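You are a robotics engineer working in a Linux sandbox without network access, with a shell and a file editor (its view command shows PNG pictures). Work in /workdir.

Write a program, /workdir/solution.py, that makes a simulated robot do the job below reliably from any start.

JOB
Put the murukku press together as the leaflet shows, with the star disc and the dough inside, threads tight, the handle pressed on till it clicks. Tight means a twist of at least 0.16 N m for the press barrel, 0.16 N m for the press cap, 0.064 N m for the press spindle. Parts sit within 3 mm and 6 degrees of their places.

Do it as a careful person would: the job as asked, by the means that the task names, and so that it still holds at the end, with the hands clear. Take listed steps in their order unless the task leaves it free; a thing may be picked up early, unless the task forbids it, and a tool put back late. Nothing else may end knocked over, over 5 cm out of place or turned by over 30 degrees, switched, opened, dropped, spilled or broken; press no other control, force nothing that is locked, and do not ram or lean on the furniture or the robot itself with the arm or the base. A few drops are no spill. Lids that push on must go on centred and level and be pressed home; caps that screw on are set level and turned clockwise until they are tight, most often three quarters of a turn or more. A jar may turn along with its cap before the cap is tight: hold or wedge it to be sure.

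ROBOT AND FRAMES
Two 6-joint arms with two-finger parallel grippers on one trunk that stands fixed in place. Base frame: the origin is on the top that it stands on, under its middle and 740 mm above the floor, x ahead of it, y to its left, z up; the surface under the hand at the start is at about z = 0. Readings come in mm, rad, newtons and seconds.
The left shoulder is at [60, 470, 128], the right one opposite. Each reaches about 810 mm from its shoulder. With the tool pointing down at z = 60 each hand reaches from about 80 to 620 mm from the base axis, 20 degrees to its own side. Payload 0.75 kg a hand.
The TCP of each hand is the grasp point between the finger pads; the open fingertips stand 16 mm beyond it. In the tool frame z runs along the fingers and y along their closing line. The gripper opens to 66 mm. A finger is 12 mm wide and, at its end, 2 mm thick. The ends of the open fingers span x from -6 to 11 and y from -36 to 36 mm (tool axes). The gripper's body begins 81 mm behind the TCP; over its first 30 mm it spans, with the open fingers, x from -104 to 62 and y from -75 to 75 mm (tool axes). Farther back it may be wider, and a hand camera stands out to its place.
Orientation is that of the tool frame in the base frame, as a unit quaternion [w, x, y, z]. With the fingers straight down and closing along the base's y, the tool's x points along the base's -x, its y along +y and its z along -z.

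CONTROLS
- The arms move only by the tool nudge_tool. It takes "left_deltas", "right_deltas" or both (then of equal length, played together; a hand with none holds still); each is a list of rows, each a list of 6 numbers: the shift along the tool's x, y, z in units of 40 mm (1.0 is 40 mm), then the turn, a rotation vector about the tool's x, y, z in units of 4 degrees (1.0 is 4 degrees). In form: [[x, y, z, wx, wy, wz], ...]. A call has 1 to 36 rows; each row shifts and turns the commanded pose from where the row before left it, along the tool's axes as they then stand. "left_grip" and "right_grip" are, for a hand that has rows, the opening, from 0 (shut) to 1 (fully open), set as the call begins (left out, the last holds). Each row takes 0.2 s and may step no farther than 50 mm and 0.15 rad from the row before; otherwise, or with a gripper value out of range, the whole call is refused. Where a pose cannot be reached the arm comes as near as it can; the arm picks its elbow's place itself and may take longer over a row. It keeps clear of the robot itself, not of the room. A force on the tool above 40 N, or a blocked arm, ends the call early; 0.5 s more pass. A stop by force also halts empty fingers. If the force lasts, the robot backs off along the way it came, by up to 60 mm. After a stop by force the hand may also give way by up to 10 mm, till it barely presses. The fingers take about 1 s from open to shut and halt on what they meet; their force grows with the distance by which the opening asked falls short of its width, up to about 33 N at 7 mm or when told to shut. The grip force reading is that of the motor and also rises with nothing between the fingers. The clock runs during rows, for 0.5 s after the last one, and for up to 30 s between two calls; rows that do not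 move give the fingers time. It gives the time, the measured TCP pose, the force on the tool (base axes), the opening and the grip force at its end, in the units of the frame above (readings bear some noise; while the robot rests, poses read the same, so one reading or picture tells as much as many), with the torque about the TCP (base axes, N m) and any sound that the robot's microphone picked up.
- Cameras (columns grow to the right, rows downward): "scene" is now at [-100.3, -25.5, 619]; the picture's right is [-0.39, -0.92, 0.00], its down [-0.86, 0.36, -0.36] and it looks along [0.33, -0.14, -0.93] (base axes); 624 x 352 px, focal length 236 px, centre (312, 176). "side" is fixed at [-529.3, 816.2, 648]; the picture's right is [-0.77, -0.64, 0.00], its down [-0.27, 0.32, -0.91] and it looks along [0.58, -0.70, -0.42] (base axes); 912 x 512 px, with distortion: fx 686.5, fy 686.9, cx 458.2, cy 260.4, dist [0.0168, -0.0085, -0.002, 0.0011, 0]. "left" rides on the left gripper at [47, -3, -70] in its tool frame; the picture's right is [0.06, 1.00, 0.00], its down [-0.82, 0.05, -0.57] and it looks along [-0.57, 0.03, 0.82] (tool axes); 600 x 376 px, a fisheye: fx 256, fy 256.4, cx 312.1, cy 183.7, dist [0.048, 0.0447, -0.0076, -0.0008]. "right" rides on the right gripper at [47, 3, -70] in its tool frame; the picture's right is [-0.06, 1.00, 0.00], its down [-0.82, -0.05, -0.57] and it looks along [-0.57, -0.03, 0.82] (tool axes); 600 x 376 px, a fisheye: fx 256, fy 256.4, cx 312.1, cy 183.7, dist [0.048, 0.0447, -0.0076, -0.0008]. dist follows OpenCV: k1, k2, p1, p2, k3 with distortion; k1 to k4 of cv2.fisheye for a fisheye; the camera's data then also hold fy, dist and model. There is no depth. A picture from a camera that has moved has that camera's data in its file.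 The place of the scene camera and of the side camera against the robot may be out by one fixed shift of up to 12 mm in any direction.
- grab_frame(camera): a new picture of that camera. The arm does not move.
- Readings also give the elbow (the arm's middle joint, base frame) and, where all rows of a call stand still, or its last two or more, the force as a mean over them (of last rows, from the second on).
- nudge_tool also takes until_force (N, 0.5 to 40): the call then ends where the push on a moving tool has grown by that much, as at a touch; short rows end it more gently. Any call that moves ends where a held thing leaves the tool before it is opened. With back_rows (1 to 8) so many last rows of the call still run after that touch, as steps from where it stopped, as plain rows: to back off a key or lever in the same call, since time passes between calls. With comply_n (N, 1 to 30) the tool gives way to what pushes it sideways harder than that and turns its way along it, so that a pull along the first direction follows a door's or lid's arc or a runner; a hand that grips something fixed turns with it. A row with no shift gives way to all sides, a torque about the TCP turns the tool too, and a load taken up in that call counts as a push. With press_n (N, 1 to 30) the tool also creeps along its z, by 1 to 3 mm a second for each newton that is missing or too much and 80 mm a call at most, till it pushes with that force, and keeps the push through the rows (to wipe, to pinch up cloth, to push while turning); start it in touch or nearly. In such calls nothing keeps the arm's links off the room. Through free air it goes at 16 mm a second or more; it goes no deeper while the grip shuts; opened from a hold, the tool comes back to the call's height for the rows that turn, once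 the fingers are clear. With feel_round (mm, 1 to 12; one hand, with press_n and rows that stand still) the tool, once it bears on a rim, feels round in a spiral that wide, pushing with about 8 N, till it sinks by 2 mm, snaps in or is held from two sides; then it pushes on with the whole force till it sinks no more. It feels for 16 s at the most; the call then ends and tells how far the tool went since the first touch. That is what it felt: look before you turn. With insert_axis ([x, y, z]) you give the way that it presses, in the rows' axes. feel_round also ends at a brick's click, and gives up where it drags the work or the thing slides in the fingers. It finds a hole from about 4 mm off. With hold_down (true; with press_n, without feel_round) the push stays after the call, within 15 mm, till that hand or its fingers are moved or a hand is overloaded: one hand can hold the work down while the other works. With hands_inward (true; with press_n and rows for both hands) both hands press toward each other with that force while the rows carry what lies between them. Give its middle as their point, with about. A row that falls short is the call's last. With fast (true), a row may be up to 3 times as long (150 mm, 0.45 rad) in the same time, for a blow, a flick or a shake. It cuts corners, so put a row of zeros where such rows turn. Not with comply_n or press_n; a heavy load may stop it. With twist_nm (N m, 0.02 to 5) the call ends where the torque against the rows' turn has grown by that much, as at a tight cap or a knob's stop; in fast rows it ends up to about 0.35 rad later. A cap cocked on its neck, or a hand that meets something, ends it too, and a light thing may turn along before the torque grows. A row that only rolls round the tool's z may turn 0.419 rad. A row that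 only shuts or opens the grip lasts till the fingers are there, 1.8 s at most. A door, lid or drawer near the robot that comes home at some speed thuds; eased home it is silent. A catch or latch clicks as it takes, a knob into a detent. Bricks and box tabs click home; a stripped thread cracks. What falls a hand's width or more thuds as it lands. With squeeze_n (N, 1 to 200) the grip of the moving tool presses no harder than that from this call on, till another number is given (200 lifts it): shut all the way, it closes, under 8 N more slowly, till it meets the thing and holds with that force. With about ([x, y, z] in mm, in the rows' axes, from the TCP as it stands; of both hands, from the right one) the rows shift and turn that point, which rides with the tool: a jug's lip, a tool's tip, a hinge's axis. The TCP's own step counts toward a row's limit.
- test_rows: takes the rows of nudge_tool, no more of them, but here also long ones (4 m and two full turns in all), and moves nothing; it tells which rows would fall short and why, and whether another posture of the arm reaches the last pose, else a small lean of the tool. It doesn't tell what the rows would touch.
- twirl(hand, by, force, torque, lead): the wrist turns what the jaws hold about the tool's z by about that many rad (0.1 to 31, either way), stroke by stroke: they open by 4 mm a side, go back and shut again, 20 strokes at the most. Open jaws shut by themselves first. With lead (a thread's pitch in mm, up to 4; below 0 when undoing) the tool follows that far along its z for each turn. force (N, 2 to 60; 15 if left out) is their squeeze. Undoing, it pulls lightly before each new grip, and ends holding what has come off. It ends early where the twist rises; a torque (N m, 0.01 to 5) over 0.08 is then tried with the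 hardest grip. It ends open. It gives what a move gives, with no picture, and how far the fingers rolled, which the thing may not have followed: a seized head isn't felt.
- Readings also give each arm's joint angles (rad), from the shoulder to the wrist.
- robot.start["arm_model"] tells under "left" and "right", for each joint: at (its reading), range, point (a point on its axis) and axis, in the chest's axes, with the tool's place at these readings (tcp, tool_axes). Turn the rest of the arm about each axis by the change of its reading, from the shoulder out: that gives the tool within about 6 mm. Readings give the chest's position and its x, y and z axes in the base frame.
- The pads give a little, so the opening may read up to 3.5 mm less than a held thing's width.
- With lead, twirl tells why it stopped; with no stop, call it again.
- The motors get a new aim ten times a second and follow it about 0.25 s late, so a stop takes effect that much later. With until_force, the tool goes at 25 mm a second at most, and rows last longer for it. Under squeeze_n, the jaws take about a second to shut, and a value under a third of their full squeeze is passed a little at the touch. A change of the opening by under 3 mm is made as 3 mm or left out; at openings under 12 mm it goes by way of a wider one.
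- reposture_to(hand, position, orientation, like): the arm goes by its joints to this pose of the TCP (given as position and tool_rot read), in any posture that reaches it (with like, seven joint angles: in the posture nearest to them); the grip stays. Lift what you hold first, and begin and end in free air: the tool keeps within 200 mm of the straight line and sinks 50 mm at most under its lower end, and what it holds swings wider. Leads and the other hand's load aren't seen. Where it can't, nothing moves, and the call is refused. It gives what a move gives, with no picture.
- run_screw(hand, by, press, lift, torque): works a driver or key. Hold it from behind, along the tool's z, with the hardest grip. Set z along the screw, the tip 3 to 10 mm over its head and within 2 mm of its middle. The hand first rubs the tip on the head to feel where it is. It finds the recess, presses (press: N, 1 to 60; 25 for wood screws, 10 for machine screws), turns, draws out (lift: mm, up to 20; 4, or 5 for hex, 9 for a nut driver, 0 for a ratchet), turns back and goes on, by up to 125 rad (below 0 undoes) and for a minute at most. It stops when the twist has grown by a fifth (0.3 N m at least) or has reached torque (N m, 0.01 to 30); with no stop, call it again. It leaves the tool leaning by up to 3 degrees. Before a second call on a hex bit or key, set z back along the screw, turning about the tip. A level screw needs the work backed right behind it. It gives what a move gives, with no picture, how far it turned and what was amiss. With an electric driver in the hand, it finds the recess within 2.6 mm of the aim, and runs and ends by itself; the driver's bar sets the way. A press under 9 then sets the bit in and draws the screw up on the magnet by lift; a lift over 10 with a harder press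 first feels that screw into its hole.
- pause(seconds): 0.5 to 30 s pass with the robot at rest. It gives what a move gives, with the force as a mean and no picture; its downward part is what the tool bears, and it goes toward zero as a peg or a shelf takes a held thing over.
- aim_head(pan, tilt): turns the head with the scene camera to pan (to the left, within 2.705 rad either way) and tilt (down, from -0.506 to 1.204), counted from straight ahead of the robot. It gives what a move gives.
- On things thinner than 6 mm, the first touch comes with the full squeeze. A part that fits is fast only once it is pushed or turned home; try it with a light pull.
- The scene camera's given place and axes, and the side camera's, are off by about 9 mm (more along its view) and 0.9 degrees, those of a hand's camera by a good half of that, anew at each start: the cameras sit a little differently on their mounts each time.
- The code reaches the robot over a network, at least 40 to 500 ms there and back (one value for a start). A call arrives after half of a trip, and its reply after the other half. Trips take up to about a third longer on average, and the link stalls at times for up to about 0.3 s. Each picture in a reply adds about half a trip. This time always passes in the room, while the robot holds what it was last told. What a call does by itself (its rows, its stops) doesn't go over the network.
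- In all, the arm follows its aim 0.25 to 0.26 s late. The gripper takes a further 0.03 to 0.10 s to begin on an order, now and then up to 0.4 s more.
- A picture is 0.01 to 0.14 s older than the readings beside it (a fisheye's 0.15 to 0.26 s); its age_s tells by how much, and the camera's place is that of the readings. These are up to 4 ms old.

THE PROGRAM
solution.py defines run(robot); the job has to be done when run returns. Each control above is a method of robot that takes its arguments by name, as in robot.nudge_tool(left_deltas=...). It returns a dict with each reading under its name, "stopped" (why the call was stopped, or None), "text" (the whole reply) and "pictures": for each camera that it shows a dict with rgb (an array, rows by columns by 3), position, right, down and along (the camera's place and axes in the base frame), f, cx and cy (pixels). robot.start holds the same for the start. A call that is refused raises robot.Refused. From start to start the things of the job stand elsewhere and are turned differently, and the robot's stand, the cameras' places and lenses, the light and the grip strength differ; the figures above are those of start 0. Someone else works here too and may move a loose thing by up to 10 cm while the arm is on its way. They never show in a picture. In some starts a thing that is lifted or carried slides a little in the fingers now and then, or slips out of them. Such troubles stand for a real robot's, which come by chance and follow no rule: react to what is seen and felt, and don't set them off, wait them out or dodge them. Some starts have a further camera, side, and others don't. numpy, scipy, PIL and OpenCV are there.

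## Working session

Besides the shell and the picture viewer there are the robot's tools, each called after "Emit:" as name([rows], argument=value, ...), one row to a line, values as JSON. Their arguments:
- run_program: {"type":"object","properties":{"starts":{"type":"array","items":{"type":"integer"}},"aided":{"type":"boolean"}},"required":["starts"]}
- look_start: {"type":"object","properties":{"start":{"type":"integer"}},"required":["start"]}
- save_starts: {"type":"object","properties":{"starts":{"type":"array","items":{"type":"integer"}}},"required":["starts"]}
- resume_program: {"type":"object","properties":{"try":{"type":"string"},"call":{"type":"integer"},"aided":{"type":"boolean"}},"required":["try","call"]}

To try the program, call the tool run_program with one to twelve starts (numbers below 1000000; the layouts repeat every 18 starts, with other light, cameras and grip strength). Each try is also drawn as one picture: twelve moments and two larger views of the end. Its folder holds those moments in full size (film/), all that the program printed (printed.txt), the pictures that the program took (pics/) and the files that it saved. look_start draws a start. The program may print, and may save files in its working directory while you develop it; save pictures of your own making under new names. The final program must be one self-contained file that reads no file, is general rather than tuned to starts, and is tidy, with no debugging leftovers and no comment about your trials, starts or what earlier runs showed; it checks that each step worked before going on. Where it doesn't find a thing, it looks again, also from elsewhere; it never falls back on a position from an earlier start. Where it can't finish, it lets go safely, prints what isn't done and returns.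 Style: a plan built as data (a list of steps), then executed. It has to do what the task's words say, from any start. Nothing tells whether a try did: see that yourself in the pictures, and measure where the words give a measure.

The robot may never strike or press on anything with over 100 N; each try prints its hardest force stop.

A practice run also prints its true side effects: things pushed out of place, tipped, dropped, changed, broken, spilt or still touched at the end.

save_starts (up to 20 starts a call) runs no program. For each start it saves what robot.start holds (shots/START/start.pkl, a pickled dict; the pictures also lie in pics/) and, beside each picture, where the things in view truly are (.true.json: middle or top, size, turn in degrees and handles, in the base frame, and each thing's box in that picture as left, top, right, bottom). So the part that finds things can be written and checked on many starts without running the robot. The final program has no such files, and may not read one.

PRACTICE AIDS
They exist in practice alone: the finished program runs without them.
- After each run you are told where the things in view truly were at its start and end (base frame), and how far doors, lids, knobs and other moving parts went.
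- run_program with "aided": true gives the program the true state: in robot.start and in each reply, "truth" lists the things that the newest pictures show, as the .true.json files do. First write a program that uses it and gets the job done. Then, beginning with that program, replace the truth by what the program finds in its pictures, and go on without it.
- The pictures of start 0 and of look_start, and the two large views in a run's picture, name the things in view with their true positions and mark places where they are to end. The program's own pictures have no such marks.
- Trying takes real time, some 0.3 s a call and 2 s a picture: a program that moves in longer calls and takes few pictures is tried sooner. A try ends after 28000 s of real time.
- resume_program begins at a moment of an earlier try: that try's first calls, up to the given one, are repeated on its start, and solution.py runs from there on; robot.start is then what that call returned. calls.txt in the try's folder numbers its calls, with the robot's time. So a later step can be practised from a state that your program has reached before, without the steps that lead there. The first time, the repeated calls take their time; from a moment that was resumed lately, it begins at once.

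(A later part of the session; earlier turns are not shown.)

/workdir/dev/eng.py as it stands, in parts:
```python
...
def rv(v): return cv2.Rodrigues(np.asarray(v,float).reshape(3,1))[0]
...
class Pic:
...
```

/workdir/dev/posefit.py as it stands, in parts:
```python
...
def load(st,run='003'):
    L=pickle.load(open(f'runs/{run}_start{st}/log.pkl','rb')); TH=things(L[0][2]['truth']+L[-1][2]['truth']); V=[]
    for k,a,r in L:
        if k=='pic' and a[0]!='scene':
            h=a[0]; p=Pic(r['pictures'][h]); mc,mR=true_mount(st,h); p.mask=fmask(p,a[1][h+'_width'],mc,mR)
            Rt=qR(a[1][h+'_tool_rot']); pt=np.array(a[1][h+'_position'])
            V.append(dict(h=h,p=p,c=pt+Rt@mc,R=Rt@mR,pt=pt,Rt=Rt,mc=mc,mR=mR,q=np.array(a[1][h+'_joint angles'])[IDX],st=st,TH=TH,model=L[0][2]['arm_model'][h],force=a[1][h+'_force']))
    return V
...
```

```bash
mkdir -p /workdir/src && cd /workdir && cat > src/10_head.py <<'EOF'
"""Assemble the murukku press: ring, star disc, barrel, dough, piston, cap, spindle, handle.

The joint readings are some degrees off, so one filter estimates the arms' errors, the cameras'
mounts and the poses of all things from the outlines that the pictures show. The job itself is
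the list PLAN at the end of this file. Units are mm, rad and N; z points up.
"""
import cv2
import numpy as np
from scipy.spatial.transform import Rotation

DEG = np.pi / 180
EX, EY, EZ = np.eye(3)
SIDE = {"left": 1, "right": -1}


class Failed(Exception):
    """A step did not work out."""


# ---------------------------------------------------------------------------------------------
# Geometry
# ---------------------------------------------------------------------------------------------

def rot(vector):
    return cv2.Rodrigues(np.array(vector, float).reshape(3, 1))[0]


def rotvec(matrix):
    return Rotation.from_matrix(matrix).as_rotvec()


def norm(v):
    return np.linalg.norm(v, axis=-1)


def unit(v):
    return v / (norm(v)[..., None] + 1e-12)


def wrap(angle, period=2 * np.pi):
    return (angle + period / 2) % period - period / 2


def heading(angle):
    return np.array([np.cos(angle), np.sin(angle), 0.0])


def ramp(x, zero, one):
    return np.clip((x - zero) / (one - zero), 0, 1)


def twists(point, axes=np.eye(3)):
    """Twists (velocity at the origin, turn) of shifts along axes and turns about them at point."""
    return np.block([[axes, np.cross(point, axes.T).T], [np.zeros((3, 3)), axes]])


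class Pose:
    def __init__(self, p=(0, 0, 0), R=np.eye(3)):
        self.p, self.R = np.array(p, float), R

    def __matmul__(self, other):
        if isinstance(other, Pose):
            return Pose(self.p + self.R @ other.p, self.R @ other.R)
        return np.asarray(other) @ self.R.T + self.p

    def local(self, points):
        return (points - self.p) @ self.R

    def inv(self):
        return Pose(-self.p @ self.R, self.R.T)

    def shifted(self, shift):
        return Pose(self.p + shift, self.R)

    def raised(self, dz):
        return self.shifted(dz * EZ)

    def moved(self, step):
        return Pose(self.p + step[:3], rot(step[3:]) @ self.R)

    def step_to(self, other):
        return np.r_[other.p - self.p, rotvec(other.R @ self.R.T)]

    @property
    def yaw(self):
        return np.arctan2(-self.R[0, 1], self.R[1, 1])

    @property
    def tilt(self):
        return np.arccos(np.clip(self.R[2, 2], -1, 1))


def upright(p, yaw=0.0):
    return Pose(p, rot(yaw * EZ))


def hand_at(p, yaw, pitch=0.0):
    """Tool pose with the fingers down, its camera facing yaw, then pitched up toward yaw."""
    return Pose(p, rot(yaw * EZ) @ rot(-pitch * EY) @ np.diag([-1.0, 1.0, -1.0]))


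class Tube:
    """Solid of revolution about the z axis of frame."""

    def __init__(self, inner, outer, low, high, frame=Pose()):
        self.inner, self.outer, self.low, self.high, self.frame = inner, outer, low, high, frame

    def cuts(self, a, b, skin=0.3):
        """Which of the segments a-b pass through the solid."""
        a = self.frame.local(a)
        d = self.frame.local(b) - a
        dz = np.where(abs(d[:, 2]) < 1e-9, 1e-9, d[:, 2])
        ends = (self.low + skin - a[:, 2]) / dz, (self.high - skin - a[:, 2]) / dz
        t0, t1 = np.maximum(np.minimum(*ends), 0), np.minimum(np.maximum(*ends), 1)
        near = np.clip(-(a[:, :2] * d[:, :2]).sum(1) / ((d[:, :2] ** 2).sum(1) + 1e-9), t0, t1)
        r0, r1, least = (norm(a[:, :2] + d[:, :2] * t[:, None]) for t in (t0, t1, near))
        in_wall = np.maximum(r0, r1) > self.inner + skin if self.inner else True
        return (t1 > t0) & (least < self.outer - skin) & in_wall

    def distance(self, points):
        p = self.frame.local(points)
        out = np.c_[norm(p[:, :2]) - self.outer, np.maximum(self.low - p[:, 2], p[:, 2] - self.high)]
        return norm(np.maximum(out, 0)) + np.minimum(out.max(1), 0)


class Box:
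    def __init__(self, low, high, frame=Pose()):
        self.low, self.high, self.frame = np.array(low, float), np.array(high, float), frame

    def cuts(self, a, b, skin=0.3):
        a = self.frame.local(a)
        d = self.frame.local(b) - a
        d = np.where(abs(d) < 1e-9, 1e-9, d)
        ends = (self.low + skin - a) / d, (self.high - skin - a) / d
        return np.minimum(np.maximum(*ends).min(1), 1) > np.maximum(np.minimum(*ends).max(1), 0)

    def distance(self, points):
        p = self.frame.local(points)
        out = np.maximum(self.low - p, p - self.high)
        return norm(np.maximum(out, 0)) + np.minimum(out.max(1), 0)


EOF
cat > src/20_picture.py <<'EOF'
# ---------------------------------------------------------------------------------------------
# Pictures
# ---------------------------------------------------------------------------------------------

def band(x, a, b, c, d):
    return ramp(x, a, b) * ramp(x, d, c)


# How well a pixel fits a material, from log(R/G), log(B/G) and log(G), each less the table's.
MATERIALS = {
    "table": lambda a, b, g: band(a, -0.2, -0.1, 0.1, 0.2) * ramp(b, -0.22, -0.1) * ramp(g, -1.0, -0.6),
    "brass": lambda a, b, g: band(a, 0.05, 0.15, 0.68, 0.82) * ramp(b, -0.5, -0.72),
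    "yellow": lambda a, b, g: band(a, 0.05, 0.15, 0.65, 0.78) * ramp(b, -0.65, -0.85),
    "red": lambda a, b, g: ramp(a, 0.6, 0.85) * ramp(b, -0.62, -0.45),
    "orange": lambda a, b, g: band(a, 0.5, 0.65, 1.0, 1.15) * ramp(b, -0.4, -0.55),
    "brown": lambda a, b, g: band(a, 0.5, 0.62, 1.05, 1.25) * ramp(g, 0.1, -0.15) * ramp(b, -0.9, -0.7),
    "wood": lambda a, b, g: band(a, 0.25, 0.35, 0.58, 0.7) * band(b, -0.9, -0.75, -0.4, -0.28),
    "dough": lambda a, b, g: (band(a, 0.1, 0.2, 0.43, 0.53) * band(b, -0.8, -0.66, -0.42, -0.3)
                              * ramp(g, -0.1, 0.3)),
    "grey": lambda a, b, g: (band(a, 0.06, 0.15, 0.32, 0.42) * band(b, -0.48, -0.36, -0.12, -0.04)
                             * ramp(g, -0.6, -0.25)),
    "white": lambda a, b, g: band(a, 0.06, 0.15, 0.34, 0.42) * ramp(b, -0.45, -0.36) * ramp(g, 0.2, 0.4),
    "dark": lambda a, b, g: ramp(g, -0.3, -0.8) * ramp(a, 0.5, 0.35),
    "lit": lambda a, b, g: ramp(g, -0.75, -0.35),
    "cool": lambda a, b, g: ramp(b, -0.5, -0.35) * ramp(a, 0.5, 0.38),
}


class Picture:
    """One camera frame: its lens, its colours and its edges. Points are in the camera's axes."""

    def __init__(self, camera, data, table_colour=None):
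        self.camera, self.rgb = camera, data["rgb"]
        self.height, self.width = self.rgb.shape[:2]
        self.lens = np.array(data["dist"]) if data.get("model") == "fisheye" else None
        self.focal = np.array([data["f"], data.get("fy", data["f"])])
        self.centre = np.array([data["cx"], data["cy"]])
        axes = np.stack([data["right"], data["down"], data["along"]], 1)
        self.given = Pose(data["position"], Rotation.from_matrix(axes).as_matrix())
        image = self.rgb.astype(np.float32)
        r, g, b = np.moveaxis(cv2.GaussianBlur(image, (0, 0), 0.7), 2, 0)
        self.tones = np.dstack([(r + g + b) / 3, r - b, g - (r + b) / 2])
        colour = np.dstack([np.log((r + 4) / (g + 4)), np.log((b + 4) / (g + 4)), np.log(g + 4)])
        self.table_colour = self._table_colour(colour, table_colour)
        self.colour = colour - self.table_colour
        self.maps = {}
        self.usable = np.zeros((self.height, self.width), np.uint8)
        self.usable[3:-3, 3:-3] = 1
        if self.lens is not None:
            rows, columns = np.indices(self.usable.shape)
            self.usable[np.hypot(columns - self.centre[0], rows - self.centre[1]) > 285] = 0

    @staticmethod
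    def _table_colour(colour, earlier):
        """The table top is the bluest large surface; it serves as the white balance."""
        pixels = colour[::3, ::3].reshape(-1, 3)
        pixels = pixels[pixels[:, 2] > 3.8]
        blueness = pixels[:, 1] - pixels[:, 0]
        level = np.percentile(blueness, 95) if len(pixels) else 0
        if level < 0.12:
            return np.float32([-0.19, 0.15, 4.6]) if earlier is None else earlier
        return np.median(pixels[abs(blueness - level + 0.03) < 0.08], axis=0)

    def material(self, name):
        if name not in self.maps:
            channels = np.moveaxis(self.colour, 2, 0)
            fits = [MATERIALS[m](*channels) for m in name.split("|")]
            self.maps[name] = np.max(fits, axis=0).astype(np.float32)
        return self.maps[name]

    def _bend(self, angle):
        return angle * np.polyval(np.r_[self.lens[::-1], 1], angle * angle)

    def project(self, X):
        if self.lens is None:
            scale = 1 / np.maximum(X[..., 2], 1e-3)
        else:
            off = np.hypot(X[..., 0], X[..., 1]) + 1e-9
            angle = np.arctan2(off, X[..., 2])
            scale = (self._bend(np.minimum(angle, 1.4)) + np.maximum(angle - 1.4, 0)) / off
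        return self.centre + self.focal * X[..., :2] * scale[..., None]

    def ray(self, pixels):
        x = (np.asarray(pixels, float) - self.centre) / self.focal
        if self.lens is None:
            return unit(np.concatenate([x, np.ones_like(x[..., :1])], -1))
        angles = np.linspace(0, 1.4, 400)
        angle = np.interp(norm(x), self._bend(angles), angles)[..., None]
        return np.concatenate([unit(x) * np.sin(angle), np.cos(angle)], -1)

    def sample(self, image, pixels, how=cv2.INTER_LINEAR):
        flat = np.clip(pixels, -9, 9999).reshape(len(pixels), -1, 2).astype(np.float32)
        if not flat.size:
            return np.zeros(pixels.shape[:-1] + image.shape[2:], image.dtype)
        return cv2.remap(image, flat, None, how).reshape(pixels.shape[:-1] + image.shape[2:])

    def shows(self, pixels):
        return self.sample(self.usable, pixels, cv2.INTER_NEAREST) > 0

    def blank(self, outline):
        """Leave out what lies within a closed outline."""
        mask = np.zeros_like(self.usable)
        cv2.fillPoly(mask, [np.round(np.clip(self.project(outline), -3000, 3000)).astype(np.int32)], 1)
        self.usable[cv2.dilate(mask, np.ones((7, 7), np.uint8)) > 0] = 0

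    def across(self, X, T):
        """Pixels of the points X, and the tangents T and outward normals as they show there."""
        at = self.project(X)
        along = unit(self.project(X + 0.05 * T) - at)
        return at, along, np.stack([-along[..., 1], along[..., 0]], -1)

    def edges(self, X, T, reach):
        """Seek an edge across each outline point; give its plane through the lens and a weight."""
        at, along, out = self.across(X, T)
        steps = np.arange(-reach - 1, reach + 1.01, 0.5)
        grid = (at[:, None, None] + out[:, None, None] * steps[:, None, None]
                + along[:, None, None] * np.array([[-1.0], [0.0], [1.0]]))
        tones = self.sample(self.tones, grid).mean(2)
        slope, steps = norm(tones[:, 2:] - tones[:, :-2]), steps[1:-1]
        middle = slope[:, 1:-1]
        peaks = (middle >= slope[:, 2:]) & (middle > slope[:, :-2])
        merit = peaks * np.sqrt(middle) * np.exp(-(steps[1:-1] / reach) ** 2)
        i, k = np.arange(len(X)), merit.argmax(1) + 1
        before, top, after = slope[i, k - 1], slope[i, k], slope[i, k + 1]
        offset = steps[k] + np.clip(0.25 * (before - after) / np.minimum(before - 2 * top + after, -1e-6),
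                                    -0.5, 0.5)
        edge = at + out * offset[:, None]
        ray = self.ray(edge)
        planes = unit(np.cross(ray, self.ray(edge + 0.5 * along)))
        return planes, ramp(top, 2, 9) * (merit.max(1) > 0)


EOF
cat > src/30_shapes.py <<'EOF'
# ---------------------------------------------------------------------------------------------
# The things: origin at the middle of the underside, z along the axis
# ---------------------------------------------------------------------------------------------

def circle(radius, z, count=20):
    angle = (np.arange(count) + 0.3) * 2 * np.pi / count
    return np.c_[radius * np.cos(angle), radius * np.sin(angle), np.full(count, z)]


def lattice(xs, ys, zs):
    return np.stack(np.meshgrid(xs, ys, zs, indexing="ij"), -1).reshape(-1, 3).astype(float)


def rim(radius, z, hole=False):
    """A circular edge. Outlines give points and tangents that have the material on their left."""
    def outline(eye, spacing):
        points = circle(radius, z, int(np.clip(2 * np.pi * radius / spacing, 10, 80)))
        return points, unit(np.cross(EZ, points)) * np.sign(eye[2] - z) * (-1 if hole else 1)
    return outline


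def wall(radius, low, high, frame=Pose()):
    """The two side lines of a cylinder as the eye sees them."""
    def outline(eye, spacing):
        eye = frame.local(eye)
        away = np.hypot(*eye[:2])
        if away < 1.25 * radius:
            return np.zeros((0, 3)), np.zeros((0, 3))
        seen = (high - low) * away / norm(eye - (low + high) / 2 * EZ)
        count = int(np.clip(seen / spacing, 1, 25))
        z = low + (high - low) * (np.arange(count) + 0.5) / count
        angles = np.arctan2(eye[1], eye[0]) + np.arccos(radius / away) * np.array([1, -1])
        points = np.vstack([radius * heading(a) + np.outer(z, EZ) for a in angles])
        return frame @ points, np.repeat([EZ, -EZ], count, axis=0) @ frame.R.T
    return outline


def line(a, b):
    a, b = np.array(a, float), np.array(b, float)

    def outline(eye, spacing):
        count = int(np.clip(norm(b - a) / spacing / 1.3, 2, 25))
        return a + np.outer((np.arange(count) + 0.5) / count, b - a), np.tile(unit(b - a), (count, 1))
    return outline


def chain(*corners):
    return [line(a, b) for a, b in zip(corners, corners[1:])]


def half_turned(corners):
    return [(-x, -y, z) for x, y, z in corners]


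class Shape:
    """solids hide and obstruct, outlines are fitted to edges, patches are matched by colour."""

    def __init__(self, height, solids, outlines, patches, oblong=False):
        self.height, self.solids, self.outlines, self.oblong = height, solids, outlines, oblong
        self.patches = [(material, np.vstack(points)) for material, *points in patches]

    def cuts(self, a, b, skin=0.3):
        return np.any([solid.cuts(a, b, skin) for solid in self.solids], axis=0)

    def distance(self, points):
        return np.min([solid.distance(points) for solid in self.solids], axis=0)


def board(length, extras=()):
    x, y = length / 2, 40
    corners = [(x, y), (-x, y), (-x, -y), (x, -y), (x, y)]
    along = np.linspace(8 - x, x - 8, 9)
    return Shape(
        10, [Box((-x, -y, 0), (x, y, 10)), *extras],
        [edge for z in (0, 10) for edge in chain(*[c + (z,) for c in corners])],
        [("wood", lattice(along, [-33, 33], [10])),
         ("wood", lattice([6 - x, x - 6], [-30, -22, 22, 30], [10])),
         ("table", lattice(along, [-50, 50], [3])),
         ("table", lattice([-x - 10, x + 10], [-25, 0, 25], [3]))], oblong=True)


def disc(material, behind):
    return Shape(3, [Tube(0, 24.5, 0, 3)], [rim(24.5, 3), rim(24.5, 0)],
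                 [(material, circle(14, 3, 10), circle(20.5, 3)), (behind, circle(30, 1))])


WING_TOP = [(33, -4, 15), (54, -4, 24), (62, -4, 20), (62, 4, 20), (54, 4, 24), (33, 4, 15)]
WING_SLOPE = Pose((54, 0, 24), rot(-23.2 * DEG * EY))
ALONG_X = Pose((0, 0, 24), rot(90 * DEG * EY))
OFF_BRASS = "table|wood|grey|dark"

SHAPES = {
    "ring": Shape(
        15,
        [Tube(25.4, 30, 0, 12), Tube(28, 30, 12, 15), Tube(17.5, 30, 0, 3)]
        + [solid for turn in (Pose(), upright((0, 0, 0), np.pi)) for solid in (
            Box((30, -4, 0), (62, 4, 14), turn), Box((-25, -4, -10), (0, 4, 0), turn @ WING_SLOPE),
            Box((48, -4, 0), (62, 4, 20), turn))],
        [rim(30, 15), rim(30, 0), rim(17.5, 3, hole=True), wall(30, 1, 14),
         *chain(*WING_TOP), *chain(*half_turned(WING_TOP))],
        [("brass", circle(21, 3.4, 12), circle(28.8, 15.4)),
         ("brass", [(s * x, 0, z) for s in (1, -1) for x, z in ((38, 18), (45, 21), (52, 24), (57, 23))]),
         ("table|brass", circle(9, 2, 8)),
         ("table", lattice([-48, 48], [-16, 16], [8]), lattice([-16, 0, 16], [-39, 39], [6]))], oblong=True),
    "disc": disc("yellow", OFF_BRASS),
    "barrel": Shape(
        105, [Tube(22.7, 25, 0, 91), Tube(22.7, 24.4, 91, 105)],
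        [rim(22.7, 104.6, hole=True), rim(24.4, 104.6), wall(25, 5, 88), rim(25, 0)],
        [("dark", circle(8, 105, 8), circle(17, 105, 14)), ("lit", circle(23.8, 105.4, 24)),
         ("cool", circle(23.8, 105.4)), ("lit", circle(33, 105))]),
    "dough": Shape(
        70, [Tube(0, 19, 0, 66.5), Tube(0, 15.5, 66.5, 70)], [rim(19, 66.5), rim(15.5, 70), wall(19, 4, 64)],
        [("dough", circle(6, 70.4, 6), circle(13, 70.4, 12)), ("dough|wood", circle(19.4, 45), circle(19.4, 20)),
         ("cool", circle(27, 66), circle(30, 6))]),
    "piston": Shape(
        31, [Tube(0, 21, 0, 18), Tube(0, 7, 18, 31)], [rim(21, 18), rim(21, 0), wall(21, 1, 17), rim(7, 31)],
        [("red", circle(11, 18.4, 8), circle(17, 18.4, 14)), ("cool", circle(27, 15))]),
    "cap": Shape(
        26, [Tube(4.5, 28.5, 0, 15), Tube(4.5, 10, 15, 23), Tube(7, 10, 23, 26)],
        [rim(28.5, 15), rim(28.8, 0), wall(28.8, 1, 14), rim(10, 26), rim(7, 26, hole=True)],
        [("brass", circle(24, 15.4)), ("brass", circle(14, 15.4, 12)), ("table|dark", circle(36, 12))]),
    "spindle": Shape(
        101, [Tube(0, 4, 0, 101), Tube(0, 11, 75, 89)],
        [rim(11, 89), rim(11, 75), wall(11, 76, 88), wall(4, 3, 72), wall(4, 90, 100), rim(4, 101)],
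        [("grey", circle(6.5, 89.4, 8), circle(9, 89.4, 12)), ("table|wood|brass", circle(15.5, 86))]),
    "handle": Shape(
        32, [Tube(0, 9, 0, 18), Tube(0, 8.3, -55, 55, ALONG_X)],
        [wall(8.3, -48, 48, ALONG_X), rim(9, 0), wall(9, 1, 14),
         line((55, -4, 26), (55, 4, 26)), line((-55, 4, 26), (-55, -4, 26))],
        [("brown", lattice(np.linspace(-36, 36, 7), [-3, 3], [32.4])),
         ("brown", lattice([-50, -46, 46, 50], [-2, 2], [32.4])),
         ("table|wood|grey", lattice([-44, -28, 28, 44], [-15, 15], [24])),
         ("table|wood|grey", lattice([-63, 63], [-3, 3], [24]))], oblong=True),
    "saucer": Shape(12, [Tube(0, 40, 0, 5), Tube(55, 61.1, 10.5, 12)], [rim(61.1, 12)],
                    [("grey", circle(44, 9), circle(55, 12.4)), ("table", circle(69, 10))]),
    "disc holder": board(250),
    "spindle holder": board(220, [Tube(4.5, 14, 10, 38, Pose((-75, 0, 0)))]),
    "mast": Shape(44, [Tube(0, 50, 0, 44), Tube(0, 38, 44, 105)], [rim(50, 44), wall(50, 2, 42)], []),
}

# Corners of one finger at opening 0 (tool axes): tip, tip's far corner, far edge, outer edge.
TIP, FAR_TIP, FAR_EDGE, OUTER_EDGE = np.array(
    [(8.71, 0.42, 16.32), (-1.03, -0.13, 14.94), (-23.29, 6.1, -45.35), (16.5, 20.21, -25.38)])


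def both_fingers(points, width):
    return [(points + width / 2 * EY) * (1, side, 1) for side in (1, -1)]


def finger_edges(width):
    """Points and tangents of the straight edges of both fingers."""
    edges = [(TIP, FAR_TIP, 0.2, 0.8, 3), (FAR_TIP, FAR_EDGE, 0.04, 0.75, 24), (OUTER_EDGE, TIP, 0.3, 0.95, 20)]
    points = np.vstack([a + np.outer(np.linspace(t0, t1, n), b - a) for a, b, t0, t1, n in edges])
    tangents = np.vstack([np.tile(unit(b - a), (n, 1)) for a, b, _, _, n in edges])
    return np.vstack(both_fingers(points, width)), np.vstack([tangents, tangents * (-1, 1, -1)])


def finger_outlines(width):
    corners = np.array([TIP, OUTER_EDGE + (1, -3, 3), (22, 50, -22), (22, 55, -60), (-30, 60, -66),
                        (-30, 7, -66), FAR_EDGE, FAR_TIP, TIP])
    return both_fingers(np.vstack([np.linspace(a, b, 10) for a, b in zip(corners, corners[1:])]), width)


EOF
```

```text
(no output)
```

```bash
cd /workdir && cat > /tmp/a.py <<'EOF'
import sys,pickle,json; sys.path.insert(0,'dev')
from eng import *
np.set_printoptions(precision=1,suppress=True)
def P(st): return Pic(pickle.load(open(f'shots/{st}/start.pkl','rb'))['pictures']['side'])
def hit(p,u,y=0):
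    d=p.R@p.ray(np.array(u,float)); return p.c+d*(y-p.c[1])/d[1]
for st,us in ((10,[(222,300),(250,292),(88,0),(118,0)]),(13,[(336,290),(353,288),(233,15),(256,12)]),(0,[(523,335),(548,338),(650,10),(678,12)])):
    print(st,[hit(P(st),u) for u in us])
p=P(14); T={t['name']:t for t in json.load(open('shots/14/pics/000_side.true.json'))['things']}['murukku press leaflet']; print(T)
R=rv([0,0,np.radians(T['yaw'])])
for u,x in (((513,262),-210),((718,346),210),((575,111),-210),((802,147),210)):
    d=R.T@p.R@p.ray(np.array(u,float)); c=R.T@(p.c-np.array(T['centre'])*[1,1,0])
    print(c+d*((0 if u[1]>200 else 265)-c[2])/d[2])
EOF
python3 /tmp/a.py
```

```text
10 [array([-25.4,   0. , 103.9]), array([ 10.7,   0. , 107.5]), array([-134.8,    0. ,  443.4]), array([-106.3,    0. ,  445.5])]
13 [array([-41. ,   0. , 113.6]), array([ -5.3,   0. , 109.2]), array([-188.4,    0. ,  570. ]), array([-152.1,    0. ,  575.5])]
0 [array([ 7.3,  0. , 65.1]), array([-40.4,   0. ,  77.8]), array([-152. ,    0. ,  575.7]), array([-187. ,    0. ,  575.4])]
{'name': 'murukku press leaflet', 'centre': [426.0, -81.0, 133.0], 'size': [420.0, 193.0, 265.0], 'yaw': -107.0, 'tilt': 0, 'foot_top_z': [0.0, 265.0], 'box': [513, 110, 804, 348]}
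[-212.1  -80.2    0. ]
[212.2 -83.7   0. ]
[-212.8   71.3  265. ]
[207.7  80.6 265. ]
```

```bash
cd /workdir && ls -la . src dev runs && cat src/10_head.py
```

```text
.:
total 44
drwxr-xr-x  9 agent agent 4096 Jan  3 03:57 .
drwxr-xr-x 22 root  root  4096 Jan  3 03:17 ..
drwxr-xr-x  2 agent agent 4096 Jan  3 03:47 dev
-rwxr-xr-x  1 agent agent  869 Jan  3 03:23 mont.py
drwxr-xr-x  2 agent agent 4096 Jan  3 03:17 pics
drwxr-xr-x  6 agent agent 4096 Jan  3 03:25 runs
drwxr-xr-x 20 agent agent 4096 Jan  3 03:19 shots
-rw-r--r--  1 agent agent 3253 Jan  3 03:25 solution.py
drwxr-xr-x  2 agent agent 4096 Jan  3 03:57 src
drwxr-xr-x  3 agent agent 4096 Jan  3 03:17 start0
drwxr-xr-x  2 agent agent 4096 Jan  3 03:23 v

dev:
total 104424
drwxr-xr-x 2 agent agent     4096 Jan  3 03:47 .
drwxr-xr-x 9 agent agent     4096 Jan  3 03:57 ..
-rw-r--r-- 1 agent agent 97581591 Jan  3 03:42 ba.pkl
-rw-r--r-- 1 agent agent     1769 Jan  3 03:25 base0.py
-rw-r--r-- 1 agent agent     2476 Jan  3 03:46 colours.py
-rw-r--r-- 1 agent agent     4304 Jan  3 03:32 eng.py
-rw-r--r-- 1 agent agent     1182 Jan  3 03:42 errmodel.py
-rw-r--r-- 1 agent agent     1358 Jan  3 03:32 fing.py
-rw-r--r-- 1 agent agent     2668 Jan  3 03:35 fing2.py
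-rw-r--r-- 1 agent agent  6055444 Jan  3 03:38 fits.pkl
-rw-r--r-- 1 agent agent  3217116 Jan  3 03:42 fits2.pkl
-rw-r--r-- 1 agent agent     1077 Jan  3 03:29 kin0.py
-rw-r--r-- 1 agent agent     2011 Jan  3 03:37 mounts.pkl
-rw-r--r-- 1 agent agent     6645 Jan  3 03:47 posefit.py
-rw-r--r-- 1 agent agent     1870 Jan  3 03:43 prof.py
-rw-r--r-- 1 agent agent     4664 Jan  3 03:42 shapeba.py
-rw-r--r-- 1 agent agent     1927 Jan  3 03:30 vis0.py

runs:
total 24
drwxr-xr-x 6 agent agent 4096 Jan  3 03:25 .
drwxr-xr-x 9 agent agent 4096 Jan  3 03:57 ..
drwxr-xr-x 4 agent agent 4096 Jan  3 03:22 002_start0
drwxr-xr-x 4 agent agent 4096 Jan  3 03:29 003_start0
drwxr-xr-x 4 agent agent 4096 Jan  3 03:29 003_start1
drwxr-xr-x 4 agent agent 4096 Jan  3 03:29 003_start2

src:
total 32
drwxr-xr-x 2 agent agent 4096 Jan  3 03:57 .
drwxr-xr-x 9 agent agent 4096 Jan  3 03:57 ..
-rw-r--r-- 1 agent agent 4604 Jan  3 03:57 10_head.py
-rw-r--r-- 1 agent agent 6911 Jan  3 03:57 20_picture.py
-rw-r--r-- 1 agent agent 8050 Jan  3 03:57 30_shapes.py
"""Assemble the murukku press: ring, star disc, barrel, dough, piston, cap, spindle, handle.

The joint readings are some degrees off, so one filter estimates the arms' errors, the cameras'
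mounts and the poses of all things from the outlines that the pictures show. The job itself is
the list PLAN at the end of this file. Units are mm, rad and N; z points up.
"""
import cv2
import numpy as np
from scipy.spatial.transform import Rotation

DEG = np.pi / 180
EX, EY, EZ = np.eye(3)
SIDE = {"left": 1, "right": -1}


class Failed(Exception):
    """A step did not work out."""


# ---------------------------------------------------------------------------------------------
# Geometry
# ---------------------------------------------------------------------------------------------

def rot(vector):
    return cv2.Rodrigues(np.array(vector, float).reshape(3, 1))[0]


def rotvec(matrix):
    return Rotation.from_matrix(matrix).as_rotvec()


def norm(v):
    return np.linalg.norm(v, axis=-1)


def unit(v):
    return v / (norm(v)[..., None] + 1e-12)


def wrap(angle, period=2 * np.pi):
    return (angle + period / 2) % period - period / 2


def heading(angle):
    return np.array([np.cos(angle), np.sin(angle), 0.0])


def ramp(x, zero, one):
    return np.clip((x - zero) / (one - zero), 0, 1)


def twists(point, axes=np.eye(3)):
    """Twists (velocity at the origin, turn) of shifts along axes and turns about them at point."""
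    return np.block([[axes, np.cross(point, axes.T).T], [np.zeros((3, 3)), axes]])


class Pose:
    def __init__(self, p=(0, 0, 0), R=np.eye(3)):
        self.p, self.R = np.array(p, float), R

    def __matmul__(self, other):
        if isinstance(other, Pose):
            return Pose(self.p + self.R @ other.p, self.R @ other.R)
        return np.asarray(other) @ self.R.T + self.p

    def local(self, points):
        return (points - self.p) @ self.R

    def inv(self):
        return Pose(-self.p @ self.R, self.R.T)

    def shifted(self, shift):
        return Pose(self.p + shift, self.R)

    def raised(self, dz):
        return self.shifted(dz * EZ)

    def moved(self, step):
        return Pose(self.p + step[:3], rot(step[3:]) @ self.R)

    def step_to(self, other):
        return np.r_[other.p - self.p, rotvec(other.R @ self.R.T)]

    @property
    def yaw(self):
        return np.arctan2(-self.R[0, 1], self.R[1, 1])

    @property
    def tilt(self):
        return np.arccos(np.clip(self.R[2, 2], -1, 1))


def upright(p, yaw=0.0):
    return Pose(p, rot(yaw * EZ))


def hand_at(p, yaw, pitch=0.0):
    """Tool pose with the fingers down, its camera facing yaw, then pitched up toward yaw."""
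    return Pose(p, rot(yaw * EZ) @ rot(-pitch * EY) @ np.diag([-1.0, 1.0, -1.0]))


class Tube:
    """Solid of revolution about the z axis of frame."""

    def __init__(self, inner, outer, low, high, frame=Pose()):
        self.inner, self.outer, self.low, self.high, self.frame = inner, outer, low, high, frame

    def cuts(self, a, b, skin=0.3):
        """Which of the segments a-b pass through the solid."""
        a = self.frame.local(a)
        d = self.frame.local(b) - a
        dz = np.where(abs(d[:, 2]) < 1e-9, 1e-9, d[:, 2])
        ends = (self.low + skin - a[:, 2]) / dz, (self.high - skin - a[:, 2]) / dz
        t0, t1 = np.maximum(np.minimum(*ends), 0), np.minimum(np.maximum(*ends), 1)
        near = np.clip(-(a[:, :2] * d[:, :2]).sum(1) / ((d[:, :2] ** 2).sum(1) + 1e-9), t0, t1)
        r0, r1, least = (norm(a[:, :2] + d[:, :2] * t[:, None]) for t in (t0, t1, near))
        in_wall = np.maximum(r0, r1) > self.inner + skin if self.inner else True
        return (t1 > t0) & (least < self.outer - skin) & in_wall

    def distance(self, points):
        p = self.frame.local(points)
        out = np.c_[norm(p[:, :2]) - self.outer, np.maximum(self.low - p[:, 2], p[:, 2] - self.high)]
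        return norm(np.maximum(out, 0)) + np.minimum(out.max(1), 0)


class Box:
    def __init__(self, low, high, frame=Pose()):
        self.low, self.high, self.frame = np.array(low, float), np.array(high, float), frame

    def cuts(self, a, b, skin=0.3):
        a = self.frame.local(a)
        d = self.frame.local(b) - a
        d = np.where(abs(d) < 1e-9, 1e-9, d)
        ends = (self.low + skin - a) / d, (self.high - skin - a) / d
        return np.minimum(np.maximum(*ends).min(1), 1) > np.maximum(np.minimum(*ends).max(1), 0)

    def distance(self, points):
        p = self.frame.local(points)
        out = np.maximum(self.low - p, p - self.high)
        return norm(np.maximum(out, 0)) + np.minimum(out.max(1), 0)
```

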